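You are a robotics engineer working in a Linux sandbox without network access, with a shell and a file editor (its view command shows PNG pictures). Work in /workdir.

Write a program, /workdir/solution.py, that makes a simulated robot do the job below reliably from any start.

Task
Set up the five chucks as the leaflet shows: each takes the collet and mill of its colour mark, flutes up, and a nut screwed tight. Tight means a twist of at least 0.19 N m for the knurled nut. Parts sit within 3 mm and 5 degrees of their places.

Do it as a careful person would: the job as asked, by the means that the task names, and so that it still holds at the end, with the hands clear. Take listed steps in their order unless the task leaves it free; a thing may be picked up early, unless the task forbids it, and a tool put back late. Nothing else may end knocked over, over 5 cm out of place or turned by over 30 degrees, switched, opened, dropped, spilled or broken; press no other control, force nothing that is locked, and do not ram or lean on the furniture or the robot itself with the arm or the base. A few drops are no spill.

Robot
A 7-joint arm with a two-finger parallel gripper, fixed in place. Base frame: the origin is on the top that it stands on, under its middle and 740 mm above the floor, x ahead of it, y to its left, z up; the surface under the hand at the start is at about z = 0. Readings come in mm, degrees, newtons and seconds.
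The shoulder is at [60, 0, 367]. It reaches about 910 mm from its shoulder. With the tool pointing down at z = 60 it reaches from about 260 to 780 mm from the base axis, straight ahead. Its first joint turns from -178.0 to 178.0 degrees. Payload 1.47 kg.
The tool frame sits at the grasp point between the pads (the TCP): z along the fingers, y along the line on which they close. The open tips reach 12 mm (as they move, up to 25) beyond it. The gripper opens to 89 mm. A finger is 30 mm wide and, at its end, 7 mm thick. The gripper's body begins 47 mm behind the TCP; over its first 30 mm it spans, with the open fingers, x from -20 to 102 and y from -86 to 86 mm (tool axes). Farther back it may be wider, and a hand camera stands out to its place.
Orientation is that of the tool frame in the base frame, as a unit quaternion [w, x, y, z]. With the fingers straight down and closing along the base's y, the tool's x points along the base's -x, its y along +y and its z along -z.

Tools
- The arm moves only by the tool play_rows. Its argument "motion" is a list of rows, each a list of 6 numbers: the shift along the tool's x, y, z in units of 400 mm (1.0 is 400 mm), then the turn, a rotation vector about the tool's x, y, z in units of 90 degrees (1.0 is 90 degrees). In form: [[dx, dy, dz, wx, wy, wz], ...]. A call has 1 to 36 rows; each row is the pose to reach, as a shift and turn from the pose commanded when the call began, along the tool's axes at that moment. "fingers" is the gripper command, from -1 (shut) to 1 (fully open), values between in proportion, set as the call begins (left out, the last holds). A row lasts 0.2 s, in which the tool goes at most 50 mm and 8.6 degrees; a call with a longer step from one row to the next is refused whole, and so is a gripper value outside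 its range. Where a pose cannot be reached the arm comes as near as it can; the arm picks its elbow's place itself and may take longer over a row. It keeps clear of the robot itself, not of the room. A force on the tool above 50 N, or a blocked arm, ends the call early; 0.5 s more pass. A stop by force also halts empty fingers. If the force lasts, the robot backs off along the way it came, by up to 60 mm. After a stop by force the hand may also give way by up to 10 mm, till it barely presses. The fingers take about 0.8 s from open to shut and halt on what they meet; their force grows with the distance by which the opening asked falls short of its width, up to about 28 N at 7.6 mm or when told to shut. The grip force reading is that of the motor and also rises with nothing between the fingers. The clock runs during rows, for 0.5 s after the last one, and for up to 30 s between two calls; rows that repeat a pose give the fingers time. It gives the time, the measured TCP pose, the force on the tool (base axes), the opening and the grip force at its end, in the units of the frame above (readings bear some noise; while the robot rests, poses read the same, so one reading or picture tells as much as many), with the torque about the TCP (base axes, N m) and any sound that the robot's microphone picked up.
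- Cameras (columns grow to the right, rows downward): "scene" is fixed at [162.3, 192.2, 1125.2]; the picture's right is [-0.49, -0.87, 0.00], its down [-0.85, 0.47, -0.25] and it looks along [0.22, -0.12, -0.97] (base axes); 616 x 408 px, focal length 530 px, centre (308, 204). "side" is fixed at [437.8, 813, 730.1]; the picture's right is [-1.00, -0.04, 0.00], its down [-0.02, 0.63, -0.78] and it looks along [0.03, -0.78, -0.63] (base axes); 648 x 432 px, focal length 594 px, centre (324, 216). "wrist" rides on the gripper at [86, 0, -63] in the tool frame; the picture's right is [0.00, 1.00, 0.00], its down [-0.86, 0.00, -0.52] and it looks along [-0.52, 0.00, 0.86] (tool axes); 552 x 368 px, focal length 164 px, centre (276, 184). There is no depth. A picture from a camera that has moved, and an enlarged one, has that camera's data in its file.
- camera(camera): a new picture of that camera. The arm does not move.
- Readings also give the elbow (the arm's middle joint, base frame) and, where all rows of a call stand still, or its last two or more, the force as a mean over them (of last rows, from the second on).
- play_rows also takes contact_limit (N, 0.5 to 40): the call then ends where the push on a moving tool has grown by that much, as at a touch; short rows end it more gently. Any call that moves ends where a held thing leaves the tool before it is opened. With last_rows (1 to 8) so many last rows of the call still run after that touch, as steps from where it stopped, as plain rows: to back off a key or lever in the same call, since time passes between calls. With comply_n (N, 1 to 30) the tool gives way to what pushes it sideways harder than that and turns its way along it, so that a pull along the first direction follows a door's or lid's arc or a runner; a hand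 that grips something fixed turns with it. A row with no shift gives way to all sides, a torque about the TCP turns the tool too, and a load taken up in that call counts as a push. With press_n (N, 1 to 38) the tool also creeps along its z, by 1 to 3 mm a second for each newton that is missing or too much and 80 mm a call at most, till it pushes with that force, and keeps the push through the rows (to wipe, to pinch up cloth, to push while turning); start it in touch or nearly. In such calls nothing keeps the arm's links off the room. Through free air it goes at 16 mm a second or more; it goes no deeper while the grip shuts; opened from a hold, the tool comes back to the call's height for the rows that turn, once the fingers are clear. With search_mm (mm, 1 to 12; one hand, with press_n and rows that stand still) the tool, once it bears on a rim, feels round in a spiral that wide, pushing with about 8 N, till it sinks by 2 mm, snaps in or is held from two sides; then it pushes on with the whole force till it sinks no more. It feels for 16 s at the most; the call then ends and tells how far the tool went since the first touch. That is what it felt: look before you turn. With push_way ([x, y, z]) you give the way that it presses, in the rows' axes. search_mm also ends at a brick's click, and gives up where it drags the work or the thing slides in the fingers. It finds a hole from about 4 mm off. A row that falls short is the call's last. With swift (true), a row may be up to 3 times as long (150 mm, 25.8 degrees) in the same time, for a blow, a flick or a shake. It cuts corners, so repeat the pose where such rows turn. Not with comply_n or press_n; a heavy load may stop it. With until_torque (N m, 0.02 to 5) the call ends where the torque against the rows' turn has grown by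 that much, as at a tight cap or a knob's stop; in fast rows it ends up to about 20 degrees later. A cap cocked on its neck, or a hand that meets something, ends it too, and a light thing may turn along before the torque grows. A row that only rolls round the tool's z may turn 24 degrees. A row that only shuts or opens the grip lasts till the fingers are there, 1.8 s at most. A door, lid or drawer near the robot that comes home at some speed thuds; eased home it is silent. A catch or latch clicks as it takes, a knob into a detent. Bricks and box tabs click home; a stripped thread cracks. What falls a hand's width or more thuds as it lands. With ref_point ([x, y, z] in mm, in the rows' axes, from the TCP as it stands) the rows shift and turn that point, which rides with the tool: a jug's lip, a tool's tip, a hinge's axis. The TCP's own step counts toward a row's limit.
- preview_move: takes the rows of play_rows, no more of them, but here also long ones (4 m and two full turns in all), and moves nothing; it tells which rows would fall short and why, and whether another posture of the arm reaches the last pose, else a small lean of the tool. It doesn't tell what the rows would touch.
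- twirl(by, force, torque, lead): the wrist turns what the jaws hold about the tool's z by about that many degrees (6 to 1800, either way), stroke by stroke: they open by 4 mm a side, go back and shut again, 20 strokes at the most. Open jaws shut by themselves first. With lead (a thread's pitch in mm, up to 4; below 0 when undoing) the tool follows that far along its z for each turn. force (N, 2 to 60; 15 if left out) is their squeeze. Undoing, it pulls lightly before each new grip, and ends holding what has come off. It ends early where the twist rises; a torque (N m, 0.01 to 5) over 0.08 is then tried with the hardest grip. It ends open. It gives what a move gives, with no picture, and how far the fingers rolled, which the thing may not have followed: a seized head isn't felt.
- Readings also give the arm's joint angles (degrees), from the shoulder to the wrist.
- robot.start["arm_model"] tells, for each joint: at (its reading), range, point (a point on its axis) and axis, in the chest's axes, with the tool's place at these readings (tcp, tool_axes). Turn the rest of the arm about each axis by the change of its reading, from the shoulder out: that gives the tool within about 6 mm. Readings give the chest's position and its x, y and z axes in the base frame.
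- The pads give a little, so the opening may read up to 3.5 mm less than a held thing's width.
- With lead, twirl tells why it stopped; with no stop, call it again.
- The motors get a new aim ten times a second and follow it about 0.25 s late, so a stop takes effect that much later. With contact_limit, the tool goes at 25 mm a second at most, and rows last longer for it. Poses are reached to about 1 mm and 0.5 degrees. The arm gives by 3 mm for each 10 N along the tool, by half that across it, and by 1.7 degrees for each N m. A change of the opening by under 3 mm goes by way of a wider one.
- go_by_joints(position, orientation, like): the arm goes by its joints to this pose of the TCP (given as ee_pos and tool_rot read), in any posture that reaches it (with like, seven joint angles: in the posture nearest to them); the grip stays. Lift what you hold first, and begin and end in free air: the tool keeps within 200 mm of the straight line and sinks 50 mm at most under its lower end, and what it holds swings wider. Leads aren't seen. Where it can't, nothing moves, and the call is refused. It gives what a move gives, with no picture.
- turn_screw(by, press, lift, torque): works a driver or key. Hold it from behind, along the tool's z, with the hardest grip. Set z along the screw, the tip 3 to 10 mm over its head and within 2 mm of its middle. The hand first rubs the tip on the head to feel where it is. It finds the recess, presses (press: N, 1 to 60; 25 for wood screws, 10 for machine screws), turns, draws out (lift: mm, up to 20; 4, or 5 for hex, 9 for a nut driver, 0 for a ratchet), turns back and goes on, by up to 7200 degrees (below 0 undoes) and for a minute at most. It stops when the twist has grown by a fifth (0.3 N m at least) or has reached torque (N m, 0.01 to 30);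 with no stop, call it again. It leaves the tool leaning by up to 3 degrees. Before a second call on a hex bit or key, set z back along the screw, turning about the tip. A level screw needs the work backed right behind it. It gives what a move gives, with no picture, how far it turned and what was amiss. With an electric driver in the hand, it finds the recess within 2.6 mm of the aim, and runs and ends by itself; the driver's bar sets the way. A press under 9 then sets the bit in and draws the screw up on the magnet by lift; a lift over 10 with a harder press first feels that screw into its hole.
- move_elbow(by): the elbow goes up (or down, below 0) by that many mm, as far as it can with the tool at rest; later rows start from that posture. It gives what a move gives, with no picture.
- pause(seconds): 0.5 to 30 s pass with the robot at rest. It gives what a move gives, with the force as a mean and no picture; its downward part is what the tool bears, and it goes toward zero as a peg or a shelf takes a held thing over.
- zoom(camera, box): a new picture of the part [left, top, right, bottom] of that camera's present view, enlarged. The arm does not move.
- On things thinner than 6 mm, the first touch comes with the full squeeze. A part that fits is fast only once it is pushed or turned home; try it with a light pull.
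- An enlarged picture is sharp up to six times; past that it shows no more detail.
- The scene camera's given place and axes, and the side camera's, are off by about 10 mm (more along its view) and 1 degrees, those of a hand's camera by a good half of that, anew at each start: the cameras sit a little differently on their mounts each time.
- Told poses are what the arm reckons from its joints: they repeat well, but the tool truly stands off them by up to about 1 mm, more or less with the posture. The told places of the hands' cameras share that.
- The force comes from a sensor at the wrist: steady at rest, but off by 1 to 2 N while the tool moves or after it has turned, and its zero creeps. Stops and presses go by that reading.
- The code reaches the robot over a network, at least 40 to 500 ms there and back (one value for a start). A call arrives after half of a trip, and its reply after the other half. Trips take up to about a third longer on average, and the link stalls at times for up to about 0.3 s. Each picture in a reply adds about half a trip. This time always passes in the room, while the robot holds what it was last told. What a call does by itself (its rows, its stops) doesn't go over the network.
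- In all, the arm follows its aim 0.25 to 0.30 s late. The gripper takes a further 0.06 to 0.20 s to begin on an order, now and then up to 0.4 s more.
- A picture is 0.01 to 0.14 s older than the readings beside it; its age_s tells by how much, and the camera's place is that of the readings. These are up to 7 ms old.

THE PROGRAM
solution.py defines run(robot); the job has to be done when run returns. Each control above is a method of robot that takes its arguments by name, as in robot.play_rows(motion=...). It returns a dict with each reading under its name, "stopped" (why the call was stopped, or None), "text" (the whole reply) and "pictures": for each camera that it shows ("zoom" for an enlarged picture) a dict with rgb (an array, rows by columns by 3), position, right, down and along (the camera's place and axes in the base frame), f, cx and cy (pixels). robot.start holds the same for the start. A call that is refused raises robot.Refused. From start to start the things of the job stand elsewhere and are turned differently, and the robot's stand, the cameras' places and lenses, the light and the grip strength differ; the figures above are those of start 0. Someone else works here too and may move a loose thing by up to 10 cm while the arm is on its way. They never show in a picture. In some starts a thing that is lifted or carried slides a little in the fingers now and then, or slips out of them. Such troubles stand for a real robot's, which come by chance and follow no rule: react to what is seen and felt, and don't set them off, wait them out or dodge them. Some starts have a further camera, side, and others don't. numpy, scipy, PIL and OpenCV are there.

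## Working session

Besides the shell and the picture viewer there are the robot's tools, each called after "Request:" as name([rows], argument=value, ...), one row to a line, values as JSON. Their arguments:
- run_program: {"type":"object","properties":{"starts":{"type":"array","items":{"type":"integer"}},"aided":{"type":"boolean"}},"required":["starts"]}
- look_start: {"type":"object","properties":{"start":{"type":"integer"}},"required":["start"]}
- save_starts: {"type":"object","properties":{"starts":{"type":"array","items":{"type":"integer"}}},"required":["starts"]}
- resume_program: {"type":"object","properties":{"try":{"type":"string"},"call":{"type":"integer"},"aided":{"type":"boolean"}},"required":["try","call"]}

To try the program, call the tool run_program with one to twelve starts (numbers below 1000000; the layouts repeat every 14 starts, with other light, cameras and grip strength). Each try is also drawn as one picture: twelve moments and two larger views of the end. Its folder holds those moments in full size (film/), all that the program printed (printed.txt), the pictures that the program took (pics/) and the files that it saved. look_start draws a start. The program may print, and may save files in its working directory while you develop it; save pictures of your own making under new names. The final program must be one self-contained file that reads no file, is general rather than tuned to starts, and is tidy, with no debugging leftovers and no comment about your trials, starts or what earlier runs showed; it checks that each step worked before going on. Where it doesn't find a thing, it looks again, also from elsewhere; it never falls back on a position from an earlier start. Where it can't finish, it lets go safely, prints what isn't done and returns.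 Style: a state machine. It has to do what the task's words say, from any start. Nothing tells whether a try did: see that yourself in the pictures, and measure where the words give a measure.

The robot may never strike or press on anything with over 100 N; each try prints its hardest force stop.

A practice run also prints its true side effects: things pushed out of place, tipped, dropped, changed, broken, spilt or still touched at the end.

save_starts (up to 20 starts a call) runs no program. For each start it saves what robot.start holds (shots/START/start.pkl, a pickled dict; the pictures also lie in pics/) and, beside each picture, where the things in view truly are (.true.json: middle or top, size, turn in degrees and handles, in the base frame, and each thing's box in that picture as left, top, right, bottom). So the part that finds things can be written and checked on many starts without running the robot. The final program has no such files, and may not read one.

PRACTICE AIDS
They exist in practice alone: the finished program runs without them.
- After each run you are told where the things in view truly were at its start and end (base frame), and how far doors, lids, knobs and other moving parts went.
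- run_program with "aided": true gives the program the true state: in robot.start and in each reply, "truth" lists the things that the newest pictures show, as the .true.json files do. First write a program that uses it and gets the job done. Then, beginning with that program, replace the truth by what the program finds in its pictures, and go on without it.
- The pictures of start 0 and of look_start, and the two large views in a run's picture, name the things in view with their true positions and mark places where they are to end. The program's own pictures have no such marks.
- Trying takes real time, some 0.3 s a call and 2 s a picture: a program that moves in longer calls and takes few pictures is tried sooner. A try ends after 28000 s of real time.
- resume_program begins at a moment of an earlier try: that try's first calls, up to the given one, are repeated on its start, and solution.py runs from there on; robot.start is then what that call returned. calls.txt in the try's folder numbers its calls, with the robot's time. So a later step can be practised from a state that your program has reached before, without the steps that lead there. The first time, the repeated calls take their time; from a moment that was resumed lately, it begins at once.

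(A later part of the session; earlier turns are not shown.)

```bash
cd /workdir/dev; ls -la . src; cat mk.sh; wc -l src/*; cat src/10_head.py src/11_dev.py src/20_geom.py src/30_arm_model.py
```

```text
.:
total 236
drwxr-xr-x 3 agent agent 4096 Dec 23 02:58 .
drwxr-xr-x 8 agent agent 4096 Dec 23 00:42 ..
-rw-r--r-- 1 agent agent 8860 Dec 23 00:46 all0.py
-rw-r--r-- 1 agent agent 1450 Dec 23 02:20 b1.py
-rw-r--r-- 1 agent agent 2169 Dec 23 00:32 ba.py
-rw-r--r-- 1 agent agent 4107 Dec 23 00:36 base.py
-rw-r--r-- 1 agent agent  810 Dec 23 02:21 c1.py
-rw-r--r-- 1 agent agent  605 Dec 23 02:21 c2.py
-rw-r--r-- 1 agent agent  604 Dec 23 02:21 c3.py
-rw-r--r-- 1 agent agent  818 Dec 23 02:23 c4.py
-rw-r--r-- 1 agent agent  548 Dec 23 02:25 c5.py
-rw-r--r-- 1 agent agent 2073 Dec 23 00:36 caps.py
-rw-r--r-- 1 agent agent 2422 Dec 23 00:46 col.py
-rw-r--r-- 1 agent agent  920 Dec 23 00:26 e1.py
-rw-r--r-- 1 agent agent  693 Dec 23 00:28 e2.py
-rw-r--r-- 1 agent agent 1264 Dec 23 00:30 e3.py
-rw-r--r-- 1 agent agent 1994 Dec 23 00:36 e4.py
-rw-r--r-- 1 agent agent 1352 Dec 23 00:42 e5.py
-rw-r--r-- 1 agent agent 1921 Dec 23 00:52 e6.py
-rw-r--r-- 1 agent agent  404 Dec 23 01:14 ed.py
-rw-r--r-- 1 agent agent  798 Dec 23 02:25 ev.py
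-rw-r--r-- 1 agent agent 1763 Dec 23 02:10 f1.py
-rw-r--r-- 1 agent agent  453 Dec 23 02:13 g1.py
-rw-r--r-- 1 agent agent 1052 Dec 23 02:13 g2.py
-rw-r--r-- 1 agent agent  798 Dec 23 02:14 g3.py
-rw-r--r-- 1 agent agent 2200 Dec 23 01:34 hook.py
-rw-r--r-- 1 agent agent 1151 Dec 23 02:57 k1.py
-rw-r--r-- 1 agent agent  783 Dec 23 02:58 k2.py
-rw-r--r-- 1 agent agent 2331 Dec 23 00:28 kin.py
-rw-r--r-- 1 agent agent 3443 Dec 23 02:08 lg.py
-rw-r--r-- 1 agent agent 1101 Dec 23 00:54 load.py
-rw-r--r-- 1 agent agent  329 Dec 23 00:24 m.py
-rw-r--r-- 1 agent agent 2198 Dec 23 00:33 meas.py
-rwxr-xr-x 1 agent agent  165 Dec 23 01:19 mk.sh
-rw-r--r-- 1 agent agent  423 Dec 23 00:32 ml.py
-rw-r--r-- 1 agent agent  668 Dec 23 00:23 mont.py
-rw-r--r-- 1 agent agent  774 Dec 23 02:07 p1.py
-rw-r--r-- 1 agent agent 1108 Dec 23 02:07 p2.py
-rw-r--r-- 1 agent agent 1160 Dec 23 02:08 p3.py
-rw-r--r-- 1 agent agent 1679 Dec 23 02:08 p4.py
-rw-r--r-- 1 agent agent 1332 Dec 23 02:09 p5.py
-rwxr-xr-x 1 agent agent  433 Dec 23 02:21 par.sh
-rw-r--r-- 1 agent agent 1482 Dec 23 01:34 rec.py
-rw-r--r-- 1 agent agent  443 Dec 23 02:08 recal.py
drwxr-xr-x 2 agent agent 4096 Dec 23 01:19 src
-rw-r--r-- 1 agent agent 1978 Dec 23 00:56 t1.py
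-rw-r--r-- 1 agent agent 1164 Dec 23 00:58 t2.py
-rw-r--r-- 1 agent agent 2195 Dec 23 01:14 t3.py
-rw-r--r-- 1 agent agent  825 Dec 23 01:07 t4.py
-rw-r--r-- 1 agent agent  859 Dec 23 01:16 t5.py
-rw-r--r-- 1 agent agent  948 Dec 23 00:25 tr.py
-rw-r--r-- 1 agent agent  828 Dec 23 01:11 v1.py
-rw-r--r-- 1 agent agent 1944 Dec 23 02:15 w.py
-rw-r--r-- 1 agent agent  621 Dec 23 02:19 w2.py
-rw-r--r-- 1 agent agent 1123 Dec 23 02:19 w3.py
-rw-r--r-- 1 agent agent 1004 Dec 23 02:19 w4.py

src:
total 120
drwxr-xr-x 2 agent agent  4096 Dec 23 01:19 .
drwxr-xr-x 3 agent agent  4096 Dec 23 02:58 ..
-rw-r--r-- 1 agent agent   877 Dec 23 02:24 10_head.py
-rw-r--r-- 1 agent agent    88 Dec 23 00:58 11_dev.py
-rw-r--r-- 1 agent agent  3329 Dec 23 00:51 20_geom.py
-rw-r--r-- 1 agent agent  7482 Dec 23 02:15 30_arm_model.py
-rw-r--r-- 1 agent agent  8228 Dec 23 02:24 40_motion.py
-rw-r--r-- 1 agent agent 13053 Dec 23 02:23 50_vision.py
-rw-r--r-- 1 agent agent 11991 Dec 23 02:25 60_bench.py
-rw-r--r-- 1 agent agent 14350 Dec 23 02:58 70_parts.py
-rw-r--r-- 1 agent agent 10052 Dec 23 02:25 80_plan.py
-rw-r--r-- 1 agent agent 20894 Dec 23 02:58 90_job.py
#!/bin/bash
cd /workdir/dev; cat src/*.py rec.py "$@" > ../solution.py; python -c "
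import ast;ast.parse(open('/workdir/solution.py').read())"; wc -l ../solution.py
   29 src/10_head.py
    5 src/11_dev.py
  122 src/20_geom.py
  165 src/30_arm_model.py
  180 src/40_motion.py
  288 src/50_vision.py
  243 src/60_bench.py
  310 src/70_parts.py
  214 src/80_plan.py
  439 src/90_job.py
 1995 total
"""Sets up five collet chucks: all collets, then all mills, then all nuts.

The wrist camera surveys the bench and is calibrated on the block's labels.
Every grasp and route is planned against a model of the arm and the bench,
and each step is checked by sight or touch before the next one begins.
Lengths are in mm and angles in degrees, in the base frame unless stated.
"""
from enum import Enum, auto
from functools import cached_property, lru_cache, partial
from itertools import product
from operator import attrgetter
from typing import NamedTuple

import cv2
import numpy as np
from scipy.optimize import least_squares, linear_sum_assignment
from scipy.spatial.transform import Rotation

UP = np.array([0., 0., 1.])


class Trouble(Exception):
    """A step did not go as planned."""


class NoWay(Trouble):
    """A move was not begun, as no way was found for it."""


NOTES = []
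def note(*what):
    NOTES.append((len(globals().get('LOG', [])),) + what)


# ---------------------------------------------------------------- geometry

def unit(v):
    return v / np.maximum(np.linalg.norm(v, axis=-1, keepdims=True), 1e-9)


def length(v):
    return np.linalg.norm(v, axis=-1)


def wrap(angle):
    return (angle + 180) % 360 - 180


def bearing(y, x):
    return np.degrees(np.arctan2(y, x))


def angle_between(a, b):
    return np.degrees(np.arccos(np.clip((unit(a) * unit(b)).sum(-1), -1, 1)))


def rot(axis, angle):
    """Rotations about the x (0), y (1) or z (2) axis."""
    a = np.radians(np.asarray(angle, float))
    i, j = (axis + 1) % 3, (axis + 2) % 3
    R = np.zeros(a.shape + (3, 3))
    R[..., axis, axis] = 1
    R[..., i, i] = R[..., j, j] = np.cos(a)
    R[..., j, i], R[..., i, j] = np.sin(a), -np.sin(a)
    return R


def turn(vector):
    return Rotation.from_rotvec(np.radians(vector)).as_matrix()


def turn_of(R):
    return np.degrees(Rotation.from_matrix(R).as_rotvec())


def swing(a, b):
    """The least rotation that takes direction a to direction b."""
    return turn(unit(np.cross(a, b) + [1e-7, 0, 0]) * angle_between(a, b))


def transposed(R):
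    return np.swapaxes(R, -1, -2)


def circle(radius, z, count=48):
    a = np.linspace(0, 2 * np.pi, count, endpoint=False)
    return np.c_[radius * np.cos(a), radius * np.sin(a), np.full(count, float(z))]


def grid(xs, ys, zs):
    return np.stack(np.meshgrid(xs, ys, zs), -1).reshape(-1, 3).astype(float)


class Frame(NamedTuple):
    """A place p and axes R; both may be stacks of many."""
    p: np.ndarray
    R: np.ndarray = np.eye(3)

    @staticmethod
    def flat(x, y, yaw=0., z=0.):
        return Frame(np.array([x, y, z], float), rot(2, yaw))

    @property
    def z(self):
        return self.R[..., 2]

    def point(self, v):
        return self.p + self.R @ np.asarray(v, float)

    def points(self, vs):
        return self.p[..., None, :] + vs @ transposed(self.R)

    def local(self, vs):
        return (vs - self.p) @ self.R

    def moved(self, shift):
        return Frame(self.p + shift, self.R)

    def pick(self, index):
        return Frame(self.p[index], self.R[index])

    def inverse(self):
        back = transposed(self.R)
        return Frame(-(back @ self.p[..., None])[..., 0], back)

    def __matmul__(self, other):
        return Frame(self.p + (self.R @ other.p[..., None])[..., 0], self.R @ other.R)


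class Solid(NamedTuple):
    """A box, or a cylinder about z, that spans low..high in its frame."""
    frame: Frame
    low: tuple
    high: tuple
    round: bool = False

    @staticmethod
    def cylinder(frame, radius, bottom, top):
        return Solid(frame, (-radius, -radius, bottom), (radius, radius, top), True)

    def distance(self, points):
        v = self.frame.local(points)
        x, y, z = (np.maximum(self.low[k] - v[..., k], v[..., k] - self.high[k]) for k in range(3))
        if self.round:
            x, y = np.hypot(v[..., 0], v[..., 1]) - self.high[0], -np.inf
        outside = np.sqrt(np.maximum(x, 0) ** 2 + np.maximum(y, 0) ** 2 + np.maximum(z, 0) ** 2)
        return outside + np.minimum(np.maximum(np.maximum(x, y), z), 0)


def distance_to(solids, points):
    nearest = np.full(points.shape[:-1], 1e4)
    for solid in solids:
        nearest = np.minimum(nearest, solid.distance(points))
    return nearest


# --------------------------------------------------------- model of the arm

SHOULDER = np.array([60., 0., 367.])
UPPER, UPPER_OFFSET, FORE, FORE_OFFSET = 293., 52.5, 342.5, 77.5
WRIST_TO_TOOL = np.array([-76., 0., 246.8])
JOINT_LOW = np.array([-175., -116, -175, -3, -175, -25, -175])
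JOINT_HIGH = np.array([175., 118, 175, 181, 175, 178, 175])
WIDE = 88.
PLATE = Solid(Frame.flat(0, 0), (-145, -128, 75), (135, 205, 100))
STAND = [PLATE,
         Solid.cylinder(Frame.flat(0, 0), 107, 0, 75),
         Solid.cylinder(Frame.flat(60, 0), 63, 100, 110),
         Solid.cylinder(Frame.flat(60, 0), 46, 100, 367),
         Solid.cylinder(Frame.flat(-100, 160), 45, 100, 1500)]


def link_frames(q):
    """The frames of the seven links at joint angles q; the last is the tool's."""
    q = np.asarray(q, float)
    R1 = rot(2, q[..., 0])
    R2 = R1 @ rot(1, q[..., 1])
    R3 = R2 @ rot(2, q[..., 2])
    R4 = R3 @ rot(1, q[..., 3])
    R5 = R4 @ rot(2, q[..., 4])
    R6 = R5 @ rot(1, q[..., 5])
    elbow = SHOULDER + R3 @ [UPPER_OFFSET, 0, UPPER]
    wrist = elbow + R4 @ [-FORE_OFFSET, 0, FORE]
    shoulder = np.broadcast_to(SHOULDER, elbow.shape)
    return [Frame(shoulder, R1), Frame(shoulder, R2), Frame(elbow, R3), Frame(elbow, R4),
            Frame(wrist, R5), Frame(wrist, R6),
            Frame(wrist + R6 @ WRIST_TO_TOOL, R6 @ rot(2, q[..., 6] + 180))]


def tool_at(q):
    return link_frames(q)[-1]


def postures(tool, roll):
    """The four postures that reach tool with the last joint at roll; NaN if none."""
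    R6 = tool.R @ rot(2, 180 - roll)
    span = tool.p - R6 @ WRIST_TO_TOOL - SHOULDER
    way = unit(span)
    upper, fore = np.hypot(UPPER, UPPER_OFFSET), np.hypot(FORE, FORE_OFFSET)
    crank = np.arctan2(FORE_OFFSET, FORE)
    found = []
    with np.errstate(invalid='ignore', divide='ignore'):
        bend = np.arccos((length(span) ** 2 - upper ** 2 - fore ** 2) / (2 * upper * fore))
        q4 = np.degrees(bend + np.arctan2(UPPER_OFFSET, UPPER) + crank)
        cone = np.arctan2(upper * np.sin(bend), fore + upper * np.cos(bend)) + crank
        along = (R6[..., 1] * way).sum(-1)
        across = R6[..., 1] - along[..., None] * way
        share = (-along / (length(across) * np.tan(cone)))[..., None]
        across = unit(across)
        for side in (1, -1):
            out = share * across + side * np.sqrt(1 - share ** 2) * np.cross(way, across)
            z4 = np.cos(cone)[..., None] * way + np.sin(cone)[..., None] * out
            y4 = np.cross(way, out)
            R4 = np.stack([np.cross(y4, z4), y4, z4], -1)
            R3, W = R4 @ rot(1, -q4), transposed(R4) @ R6
            q1 = bearing(R3[..., 1, 2], R3[..., 0, 2])
            q2 = angle_between(R3[..., 2], UP)
            q3 = bearing(R3[..., 2, 1], -R3[..., 2, 0])
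            rest = [q4, bearing(-W[..., 0, 1], W[..., 1, 1]), bearing(-W[..., 2, 0], W[..., 2, 2]),
                    np.broadcast_to(roll, q1.shape)]
            found.append(np.stack([q1, q2, q3] + rest, -1))
            found.append(np.stack([wrap(q1 + 180), -q2, wrap(q3 + 180)] + rest, -1))
    return np.stack(found, -2)


def nearest_posture(tool, q):
    """The posture nearest to q that reaches tool with the same last joint."""
    options = postures(tool, q[..., 6])
    change = np.nan_to_num(np.abs(options - q[..., None, :]).max(-1), nan=1e3)
    return np.take_along_axis(options, change.argmin(-1)[..., None, None], -2)[..., 0, :]


def plain_posture(azimuth, reach, height, lean=0., roll=0.):
    """The arm in one upright plane, with the tool leaning outward by lean."""
    tool = Frame(np.array([SHOULDER[0] + reach, 0., height]), rot(1, -lean) @ rot(0, 180))
    options = postures(tool, np.array(0.))
    q = options[np.nan_to_num(np.abs(options[:, [0, 2, 4]]).sum(1), nan=1e3).argmin()]
    return q + [azimuth, 0, 0, 0, 0, 0, roll]


def joint_margin(q):
    return np.nan_to_num(np.minimum(q - JOINT_LOW, JOINT_HIGH - q).min(-1), nan=-1e3)


def azimuth_of(point):
    return bearing(point[..., 1] - SHOULDER[1], point[..., 0] - SHOULDER[0])


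def reach_of(point):
    return length(point[..., :2] - SHOULDER[:2])


def tip_reach(opening):
    """How far the fingertips stand beyond the tool's origin."""
    return np.sqrt(55 ** 2 - (opening / 2 - 9) ** 2) - 30


def beads(start, end, radius, end_radius=None):
    """A row of spheres, each as x, y, z and radius."""
    end_radius = end_radius or radius
    count = int(np.ceil(length(np.subtract(end, start)) / (.9 * min(radius, end_radius)))) + 1
    return np.c_[np.linspace(start, end, count), np.linspace(radius, end_radius, count)]


LINK_SPHERES = [
    beads((0, -8, 0), (0, 60, 0), 47),
    np.r_[beads((0, 75, 0), (0, 70, 110), 42), beads((0, 40, 135), (0, 0, 140), 47),
          beads((0, 0, 170), (0, 0, 200), 47)],
    np.r_[beads((-52, 0, -80), (-52, 0, 0), 47), beads((0, 15, 0), (0, -60, 0), 45)],
    np.r_[beads((0, -70, 0), (-65, -65, 75), 40), beads((-77, 0, 90), (-77, 0, 180), 43)],
    np.r_[beads((0, -15, -140), (0, -70, -75), 32, 22), beads((0, -75, -55), (0, -75, -30), 22),
          beads((0, -58, 0), (0, -30, 0), 38)],
    np.r_[beads((0, 0, 0), (0, 22, 0), 39), beads((-38, 10, 0), (-38, 10, 30), 40),
          beads((-76, 0, -10), (-76, 0, 100), 39)]]
PALM_SPHERES = np.r_[beads((0, -30, -70), (0, 30, -70), 23), beads((0, -24, -100), (0, 24, -100), 30),
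                     beads((0, -10, -130), (0, 10, -130), 38), beads((-42, 0, -95), (-42, 0, -110), 20),
                     beads((50, 0, -114), (72, 0, -98), 11), [[91, 0, -80, 24]]]


@lru_cache
def finger_spheres(opening):
    half, tip = opening / 2, tip_reach(opening)
    knuckle = np.arctan2(tip + 30, half - 9) - np.radians(24.5)
    one = [[x, half + 3.5, tip - back, 4] for x in (-12, -4, 4, 12) for back in (3, 10)]
    one += [[x, half + 7.5, tip - back, 8] for x in (-8, 8) for back in (19, 33)]
    one += [[x, half + out, tip - back, 10] for x in (-7, 7) for out, back in ((12, 48), (24, 62))]
    one += [[0, 33 + 49 * np.cos(knuckle), -91 + 49 * np.sin(knuckle), 10.5]]
    return np.r_[one, np.multiply(one, [1, -1, 1, 1])]


def hand_spheres(opening, load=None):
    spheres = [finger_spheres(round(float(opening))), PALM_SPHERES]
    return np.concatenate(spheres if load is None else spheres + [load])


def gap(frame, spheres, solids):
    """The least distance between the solids and the spheres that ride on frame."""
    return (distance_to(solids, frame.points(spheres[:, :3])) - spheres[:, 3]).min(-1)


def arm_gap(frames, solids):
    centres = np.concatenate([frames[k].points(LINK_SPHERES[k][:, :3]) for k in range(2, 6)], -2)
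    return (distance_to(solids, centres) - np.concatenate(LINK_SPHERES[2:])[:, 3]).min(-1)


def self_gap(frames):
    """How far the robot is from where its own guard against self-collision sets in."""
    guarded = [spheres + [0, 0, 0, 24] for spheres in LINK_SPHERES]
    guarded.append(np.r_[finger_spheres(WIDE)[::2] + [0, 0, 0, 10], PALM_SPHERES + [0, 0, 0, 22]])
    gaps = []
    for k in range(2, 7):
        centres = frames[k].points(guarded[k][:, :3])
        nearest = distance_to(STAND, centres)
        for j in range(k - 2 if k > 4 else k - 3):
            others = frames[j].points(LINK_SPHERES[j][:, :3])
            between = length(centres[..., None, :] - others[..., None, :, :]) - LINK_SPHERES[j][:, 3]
            nearest = np.minimum(nearest, between.min(-1))
        gaps.append((nearest - guarded[k][:, 3]).min(-1))
    return np.min(gaps, 0)
```

```bash
cd /workdir/dev; cat src/40_motion.py src/50_vision.py
```

```text
# ------------------------------------------------------------------ motion

class Space(NamedTuple):
    """What a move has to keep clear of, and the spheres of the hand that moves."""
    things: list
    walls: list
    hand: np.ndarray

    def gaps(self, q):
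        """The clearances from the things, from the walls and from the robot itself."""
        frames = link_frames(q)
        return np.stack([np.minimum(gap(frames[6], self.hand, solids), arm_gap(frames, solids) - 8)
                         for solids in (self.things, self.walls)] + [self_gap(frames)], -1)


class Router:
    """Finds a chain of straight joint moves from one posture to another."""
    MARGINS = np.array([25., 10., 12.])
    WEIGHTS = np.array([1, 1, .8, .8, .5, .5, .3])

    def __init__(self, space, start, goal):
        self.space, self.start, self.goal = space, start, goal
        self.ends = [(tool_at(q).p, space.gaps(q)) for q in (start, goal)]

    def clear(self, qs):
        place = tool_at(qs).p
        need = self.MARGINS
        for end, gaps in self.ends:
            need = np.minimum(need, gaps - 3 + .06 * length(place - end)[:, None])
        return (self.space.gaps(qs) >= need).all(-1)

    def joined(self, a, b):
        qs = np.linspace(a, b, int(np.abs(b - a).max() / 2.5) + 3)[1:-1]
        return self.clear(qs[::5]).all() and self.clear(qs).all()

    def cost(self, *stops):
        return length(np.diff(stops, axis=0) * self.WEIGHTS).sum()

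    def stopovers(self):
        """Postures by which a route may go: the likely ones first, then scattered ones."""
        likely, scattered, chance = [], [], np.random.default_rng(0)
        for share in (0, .5, 1):
            between = self.start + share * (self.goal - self.start)
            tool = tool_at(between)
            outward = rot(2, azimuth_of(tool.p))
            for shift in grid((120, 0, -80, -180), (0, -100, 100), (0, 60, 130, 220)):
                likely.append(nearest_posture(tool.moved(outward @ shift), between))
            for reach, height, lean in product((330, 430, 530), (230, 330, 430), (0, 25)):
                likely.append(plain_posture(azimuth_of(tool.p), reach, height, lean, between[6]))
            scattered += list(between + chance.normal(0, 12, (100, 7)) / self.WEIGHTS)
        for stops in map(np.array, (likely, scattered)):
            stops = stops[joint_margin(stops) > 5]
            yield from sorted(stops[self.clear(stops)], key=lambda stop: self.cost(self.start, stop, self.goal))

    def extend(self, ways, stop):
        """Leads one of the known ways from an end on to stop, if that can be done."""
        for way in ways[:1] + sorted(ways[1:], key=lambda way: self.cost(way[-1], stop))[:2]:
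            if self.joined(way[-1], stop):
                ways.append(way + [stop])
                return ways[-1]
        return None

    def straighten(self, stops):
        for k in range(len(stops) - 1, 1, -1):
            if self.joined(stops[0], stops[k]):
                return stops[:1] + self.straighten(stops[k:])
        return stops[:1] + self.straighten(stops[1:]) if stops else []

    def find(self):
        if self.joined(self.start, self.goal):
            return [self.start, self.goal]
        ways_out, ways_in = [[self.start]], [[self.goal]]
        for stop in self.stopovers():
            out, back = self.extend(ways_out, stop), self.extend(ways_in, stop)
            if out and back:
                return self.straighten(out + back[-2::-1])
        raise NoWay("there is no clear route")


def short_legs(a, b):
    """Splits a joint move until the tool stays near the straight line on each leg."""
    place = tool_at(np.linspace(a, b, 11)).p
    stray = length(place - np.linspace(place[0], place[-1], 11)).max()
    sink = min(place[0, 2], place[-1, 2]) - place[:, 2].min()
    if stray < 140 and sink < 30:
        return [b]
    return short_legs(a, (a + b) / 2) + short_legs((a + b) / 2, b)


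class Arm:
    """The robot's controls, with the latest readings and the commanded pose."""

    def __init__(self, robot):
        self.robot = robot
        self.read(robot.start)
        self.aim = self.tool

    def read(self, reply):
        self.reply = reply
        axes = Rotation.from_quat(np.roll(reply["tool_rot"], -1)).as_matrix()
        self.tool = Frame(np.array(reply["ee_pos"], float), axes)
        self.q = np.array(reply["joint angles"], float)
        self.opening = reply["opening"]
        self.force = np.array(reply.get("mean force", reply["force"]), float)
        self.torque = np.array(reply["wrist_torque"], float)

    def call(self, control, goal, **arguments):
        """Runs a control that is to end at goal, and tells whether it got there."""
        try:
            self.read(getattr(self.robot, control)(**arguments))
        except self.robot.Refused as refusal:
            raise NoWay(f"{control} was refused: {refusal}") from None
        halted = self.reply["stopped"] or any(word in self.reply["text"] for word in ("stopped", "out of reach"))
        arrived = not halted and length(self.tool.p - goal.p) < 6
        self.aim = goal if arrived else self.tool
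        return arrived

    def line(self, goal, step=35., turn_step=8., opening=None, **options):
        """Moves the tool straight to goal, by at most step and turn_step a row."""
        change = self.aim.inverse() @ goal
        shift, twist = change.p, turn_of(change.R)
        count = int(np.clip(np.ceil(max(length(shift) / step, length(twist) / turn_step)), 1, 36))
        rows = np.outer(np.arange(1, count + 1) / count, np.r_[shift / 400, twist / 90])
        if opening is not None:
            options["fingers"] = float(np.clip(opening / 44.4 - 1, -1, 1))
        return self.call("play_rows", goal, motion=rows.tolist(), **options)

    def move(self, goal, **options):
        if not self.line(goal, **options):
            raise Trouble("a move through free air ended early")

    def roll(self, angle, step, lead=0., **options):
        """Turns the tool about its z, advancing by lead a turn; gives how far it turned."""
        start, joint = self.aim, self.q[6]
        shares = np.linspace(0, 1, int(np.ceil(abs(angle) / step)) + 1)[1:]
        goal = start @ Frame(UP * lead * angle / 360, rot(2, angle))
        rows = np.outer(shares, [0, 0, lead * angle / 360 / 400, 0, 0, angle / 90])
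        if not self.call("play_rows", goal, motion=rows.tolist(), **options):
            x, y, _ = self.tool.R[:, 0] @ start.R
            angle = self.q[6] - joint + wrap(bearing(y, x) - self.q[6] + joint)
            self.aim = start @ Frame(UP * lead * angle / 360, rot(2, angle))
        return angle

    def grip(self, opening):
        self.line(self.aim, opening=opening)

    def feel_down(self, width):
        """Presses down and feels round in a spiral until what is held sinks in."""
        self.call("play_rows", self.aim, motion=[[0] * 6] * 10, press_n=5, search_mm=min(width, 8),
                  push_way=(-UP @ self.aim.R).tolist())
        self.aim = self.tool

    def rest(self):
        self.call("pause", self.aim, seconds=.5)

    def travel(self, goal, space, detours=3):
        """Goes by the joints to the posture goal, clear of everything in space.

        If a leg is refused, the tool follows the same path by rows instead.
        """
        stops = Router(space, self.q, goal).find()
        legs = [q for a, b in zip(stops, stops[1:]) for q in short_legs(a, b)]
        for q in legs:
            tool = tool_at(q)
            quaternion = np.roll(Rotation.from_matrix(tool.R).as_quat(), 1)
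            try:
                arrived = self.call("go_by_joints", tool, position=tool.p.tolist(),
                                    orientation=quaternion.tolist(), like=q.tolist())
            except NoWay:
                if not detours:
                    raise
                for passed in np.linspace(self.q, q, int(np.abs(q - self.q).max() / 15) + 2)[1:]:
                    self.move(tool_at(passed))
                if q is not goal:
                    self.travel(goal, space, detours - 1)
                return
            if not arrived:
                raise Trouble("a move by the joints ended early")


# ------------------------------------------------------------------ vision

WRIST_CAMERA = Frame(np.array([86., 0., -63.4]), rot(1, -31.15) @ rot(2, 90))
MAT_COLOUR = np.array([88, 110, 90], np.float32)
ANY = (-2, -1, 998, 999)
# In a picture balanced on the mat: the hue, how far from it a shade is full and where it
# has faded, then saturation and value, each as: begins, full, still full, faded.
SHADES = {
    "red": (0, 9, 16, (.3, .5, 2, 3), (20, 40, 998, 999)),
    "yellow": (52, 8, 16, (.3, .5, 2, 3), (25, 150, 998, 999)),
    "green": (119, 15, 25, (.29, .44, 2, 3), (14, 28, 998, 999)),
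    "blue": (228, 14, 24, (.3, .5, 2, 3), (20, 40, 998, 999)),
    "white": (0, 180, 181, (-2, -1, .13, .17), (115, 140, 998, 999)),
    "pale": (0, 180, 181, (-2, -1, .1, .15), (55, 150, 998, 999)),
    "cream": (38, 15, 25, (-2, -1, .27, .35), (55, 150, 998, 999)),
    "wood": (25, 9, 12, (.2, .3, 2, 3), (20, 30, 998, 999)),
    "mat": (126, 25, 38, (.1, .15, .33, .41), (24, 36, 998, 999)),
    "black": (0, 180, 181, ANY, (-2, -1, 22, 36)),
    "grey": (0, 180, 181, (-2, -1, .1, .16), (-2, -1, 110, 140)),
    "slate": (245, 60, 80, (-2, -1, .3, .4), (-2, -1, 70, 100)),
}
DARK = "black grey slate"


def shade_of(colour):
    return "pale cream" if colour == "white" else colour


def mat_pixels(rgb):
    r, g, b = np.moveaxis(rgb + 1, -1, 0)
    green = 2 * g / (r + b)
    return (g > 40) & (green > 1.12) & (green < 1.45) & (g > 1.04 * np.maximum(r, b))


class Mount:
    """How the wrist camera truly sits, as a correction to its told pose."""

    def __init__(self):
        self.error = np.zeros(6)
        self.offsets = []

    def compare(self, told, tool):
        self.offsets.append(told.p - tool.point(WRIST_CAMERA.p))

    def nominal(self, told):
        return told.moved(-np.mean(self.offsets, 0))

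    def correction(self, error=None):
        error = self.error if error is None else error
        return Frame(error[:3], turn(error[3:]))

    def true(self, told, error=None):
        return self.nominal(told) @ self.correction(error)


class View:
    """A picture, balanced on the mat's colour, with the camera that took it."""

    def __init__(self, picture, mount=None, opening=None, gain=1.):
        u, _, vt = np.linalg.svd(np.c_[picture["right"], picture["down"], picture["along"]])
        self.told = Frame(np.array(picture["position"], float), u @ vt)
        self.focal, self.centre = picture["f"], np.array([picture["cx"], picture["cy"]]) - .5
        self.mount, self.opening, self.masks = mount, opening, {}
        rgb = cv2.GaussianBlur(np.asarray(picture["rgb"], np.float32), (0, 0), .7)
        mat = rgb[mat_pixels(rgb)]
        self.gain = MAT_COLOUR / np.median(mat, 0) if mat.size > .12 * rgb.size else gain
        self.rgb = rgb * np.float32(self.gain)

    @property
    def camera(self):
        return self.mount.true(self.told) if self.mount else self.told

    @property
    def tool(self):
        return self.mount.nominal(self.told) @ WRIST_CAMERA.inverse()

    def project(self, points, camera=None):
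        v = (camera or self.camera).local(points)
        return self.centre + self.focal * v[..., :2] / np.maximum(v[..., 2:], 1e-3)

    def on_level(self, pixels, z):
        """Where the rays through these pixels meet the height z."""
        camera, slope = self.camera, (pixels - self.centre) / self.focal
        rays = slope @ camera.R[:, :2].T + camera.z
        return camera.p + rays * (z - camera.p[2]) / np.minimum(rays[..., 2:], -1e-3)

    @cached_property
    def hsv(self):
        return np.moveaxis(cv2.cvtColor(self.rgb, cv2.COLOR_RGB2HSV), -1, 0)

    def mask(self, shades):
        """How fully each pixel has one of the shades, which are named in one string."""
        if shades not in self.masks:
            hue, saturation, value = self.hsv
            mask = np.zeros(hue.shape, np.float32)
            for middle, full, faded, saturations, values in (SHADES[name] for name in shades.split()):
                share = (np.interp(np.abs(wrap(hue - middle)), (full, faded), (1, 0))
                         * np.interp(saturation, saturations, (0, 1, 1, 0)) * np.interp(value, values, (0, 1, 1, 0)))
                np.maximum(mask, share, out=mask)
            self.masks[shades] = mask
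        return self.masks[shades]

    @cached_property
    def past_hand(self):
        """1 where the hand does not fill the picture."""
        free = np.ones(self.rgb.shape[:2], np.uint8)
        if self.opening is not None:
            half, tip = self.opening / 2, tip_reach(self.opening)
            pieces = [grid((-24, 24), (-56, 56), (-44, -75))]
            for side in (np.ones(2), -np.ones(2)):
                root = grid((-17, 17), side * (half, half + 17), (tip - 11, tip - 40))
                pieces += [grid((-16, 16), side * (half - .5, half + 8.5), (tip + 1.5, tip - 40)), root,
                           np.r_[root[1::2], grid((-20, 20), side * (10, 66 + half / 2), (-48, -75))]]
            for piece in pieces:
                corners = np.clip(self.project(self.tool.points(piece)), -2e4, 2e4)
                cv2.fillConvexPoly(free, cv2.convexHull(corners.astype(np.int32)), 0)
        return free.astype(np.float32)

    def sees(self, points, screens=()):
        """1 for points within the picture that neither the hand nor a screen hides."""
        seen = sample(self.past_hand, self.project(points))
        for screen in screens:
            seen = seen * ~hides(screen, self.camera.p, points)
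        return seen

    def shows(self, shades, points):
        return sample(self.mask(shades), self.project(points))


class Eyes:
    """Takes pictures with the wrist camera."""

    def __init__(self, arm):
        self.arm, self.mount, self.gain = arm, Mount(), 1.
        self.lens = self.view(arm.robot.start["pictures"]["wrist"])
        self.size = np.array(self.lens.rgb.shape[1::-1])

    def view(self, picture):
        view = View(picture, self.mount, self.arm.opening, self.gain)
        self.mount.compare(view.told, self.arm.tool)
        return view

    def whole(self):
        view = self.view(self.arm.robot.camera(camera="wrist")["pictures"]["wrist"])
        self.gain = view.gain
        return view

    def zoom(self, middle, share):
        """The part of the picture round middle that is this share of it wide and high."""
        middle = np.clip(middle, share / 2, 1 - share / 2)
        box = np.r_[(middle - share / 2) * self.size, (middle + share / 2) * self.size]
        return self.view(self.arm.robot.zoom(camera="wrist", box=[round(v) for v in box.tolist()])["pictures"]["zoom"])

    def on(self, points):
        """As large a picture as takes in these points."""
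        camera = self.arm.tool @ WRIST_CAMERA @ self.mount.correction()
        places = np.clip(self.lens.project(points, camera) / self.size, 0, 1)
        return self.zoom((places.min(0) + places.max(0)) / 2, max(np.ptp(places, axis=0).max(), 1 / 6))


def sample(image, pixels):
    """The image's values at the pixels, which may lie between its own; 0 outside it."""
    flat = np.clip(pixels.reshape(-1, 2), -9, 9999).astype(np.float32)
    sheet = np.pad(flat, ((0, -len(flat) % 1024), (0, 0))).reshape(-1, 1024, 2)
    values = cv2.remap(image, sheet, None, cv2.INTER_LINEAR).reshape((-1,) + image.shape[2:])
    return values[:len(flat)].reshape(pixels.shape[:-1] + image.shape[2:])


def hides(solid, eye, points):
    """Whether the box round a solid lies between the eye and the points."""
    start = solid.frame.local(eye)
    ray = solid.frame.local(points) - start + 1e-9
    enter, leave = 0., 1.
    for k in range(3):
        a, b = ((bound[k] - start[..., k]) / ray[..., k] for bound in (solid.low, solid.high))
        enter, leave = np.maximum(enter, np.minimum(a, b)), np.minimum(leave, np.maximum(a, b))
    return enter < leave


def votes(views, shades, points, screens=()):
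    """For each shade and point, the share of the views of the point that show the shade."""
    shown, seen = 0., .2
    for view in views:
        pixels, in_sight = view.project(points), view.sees(points, screens)
        shown = shown + in_sight * np.array([sample(view.mask(shade), pixels) for shade in shades])
        seen = seen + in_sight
    return shown / seen


def flat_frames(poses):
    return Frame(np.c_[poses[:, :2], np.zeros(len(poses))], rot(2, poses[:, 2]))


def match(views, pattern, frames, screens=()):
    """How well a pattern, a list of shades, points and weight, fits at each frame."""
    return sum(weight * votes(views, [shades], frames.points(points), screens)[0].mean(-1)
               for shades, points, weight in pattern)


def search(score, poses, steps, keep=30, rounds=7):
    """Narrows poses (x, y, yaw) down to the best frame; gives it with its score."""
    moves = grid(*[(-1, 0, 1)] * 3) * steps
    for k in range(rounds):
        scores = np.concatenate([score(flat_frames(poses[i:i + 2000])) for i in range(0, len(poses), 2000)])
        best = poses[np.argsort(-scores)[:keep]]
        poses = np.unique((best[:, None] + moves * .55 ** (k + 1)).reshape(-1, 3).round(3), axis=0)
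    return Frame.flat(*best[0]), scores.max()


def blobs(view, shades, z, least, most):
    """The middles, at height z, of the patches of these shades whose area is in range."""
    mask = (view.mask(shades) * view.past_hand).astype(np.uint8)
    _, _, stats, middles = cv2.connectedComponentsWithStats(mask)
    places = view.on_level(middles[1:], z)
    areas = stats[1:, cv2.CC_STAT_AREA] * (view.camera.local(places)[:, 2] / view.focal) ** 2
    return places[(areas > least) & (areas < most)]


class Edge(NamedTuple):
    """Points along a thing's edge, points just inside them, and the inside's shade.

    The shade may also be "lighter", "darker" or "any".
    """
    points: np.ndarray
    along: np.ndarray
    inside: np.ndarray
    shade: str


def trace(view, frame, edge, reach, screens):
    """Finds an edge in a view within reach mm: gives pixels, normals and which hold."""
    points = frame.points(edge.points)
    pixels = view.project(points)
    normals = unit(view.project(frame.points(edge.points + .2 * edge.along)) - pixels)[:, ::-1] * [1, -1]
    inward = view.project(frame.points(edge.inside)) - pixels
    normals *= np.where((normals * inward).sum(1) > 0, -1, 1)[:, None]
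    scale = view.focal / max(view.camera.local(points.mean(0))[2], 40)
    span = np.ceil(max(reach * scale, 2)) + 3
    offsets = np.arange(-span, span + .1, .5)
    probes = pixels[:, None] + offsets[:, None] * normals[:, None]
    rgb = sample(view.rgb, probes)
    if edge.shade in ("lighter", "darker", "any"):
        level = np.log(rgb.max(-1) + 12) * (-1 if edge.shade == "darker" else 1)
    else:
        level = sample(view.mask(edge.shade), probes)
    step = level[:, :-10] - level[:, 10:]
    step = np.clip(np.abs(step) if edge.shade == "any" else step, 0, 1)
    slope = length(rgb[:, 7:-3] - rgb[:, 3:-7])
    free = sample(view.past_hand, probes) > .99
    strength = slope * step * (free[:, :-10] & free[:, 10:])
    rows = np.arange(len(pixels))
    best = np.clip((strength * (1 - .4 * np.abs(offsets[5:-5]) / span)).argmax(1), 1, strength.shape[1] - 2)
    before, peak, after = (slope[rows, best + k] for k in (-1, 0, 1))
    shift = offsets[best + 5] + .5 * np.clip(.5 * (after - before) / np.maximum(2 * peak - before - after, 1e-3), -1, 1)
    seen = view.sees(points, screens) > .99
    return pixels + shift[:, None] * normals, normals, seen, seen & (strength[rows, best] > .6), scale


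def align(start, spread, sightings, reaches, screens=()):
    """Adjusts parameters, from start and within about spread, until edges fit.

    sightings(parameters) lists view, camera, frame and a maker of edges. Gives the
    parameters and the share of the edge points in sight that fit.
    """
    values = np.array(start, float)
    for reach in reaches:
        traced = [[(edge.points, *trace(view, frame, edge, reach, screens)) for edge in edges()]
                  for view, _, frame, edges in sightings(values)]

        def misses(trial):
            return np.concatenate([((view.project(frame.points(points), camera) - pixels) * normals).sum(1)[found]
                                   for (view, camera, frame, _), lines in zip(sightings(trial), traced)
                                   for points, pixels, normals, _, found, _ in lines])

        lines = sum(traced, [])
        scale = np.mean([line[-1] for line in lines])
        soft = max(.7, reach * scale / 4)

        def residuals(trial):
            miss = misses(trial) / soft
            return np.r_[np.sign(miss) * np.sqrt(np.log1p(miss ** 2)), (trial - start) / spread]

        values = least_squares(residuals, values, x_scale=spread, max_nfev=12, method="trf").x
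    in_sight = sum(line[3].sum() for line in lines)
    least = .25 * max(sum(len(line[0]) for line in lines) for lines in traced)
    return values, (np.abs(misses(values)) < max(1., .35 * scale)).sum() / max(in_sight, least)
```

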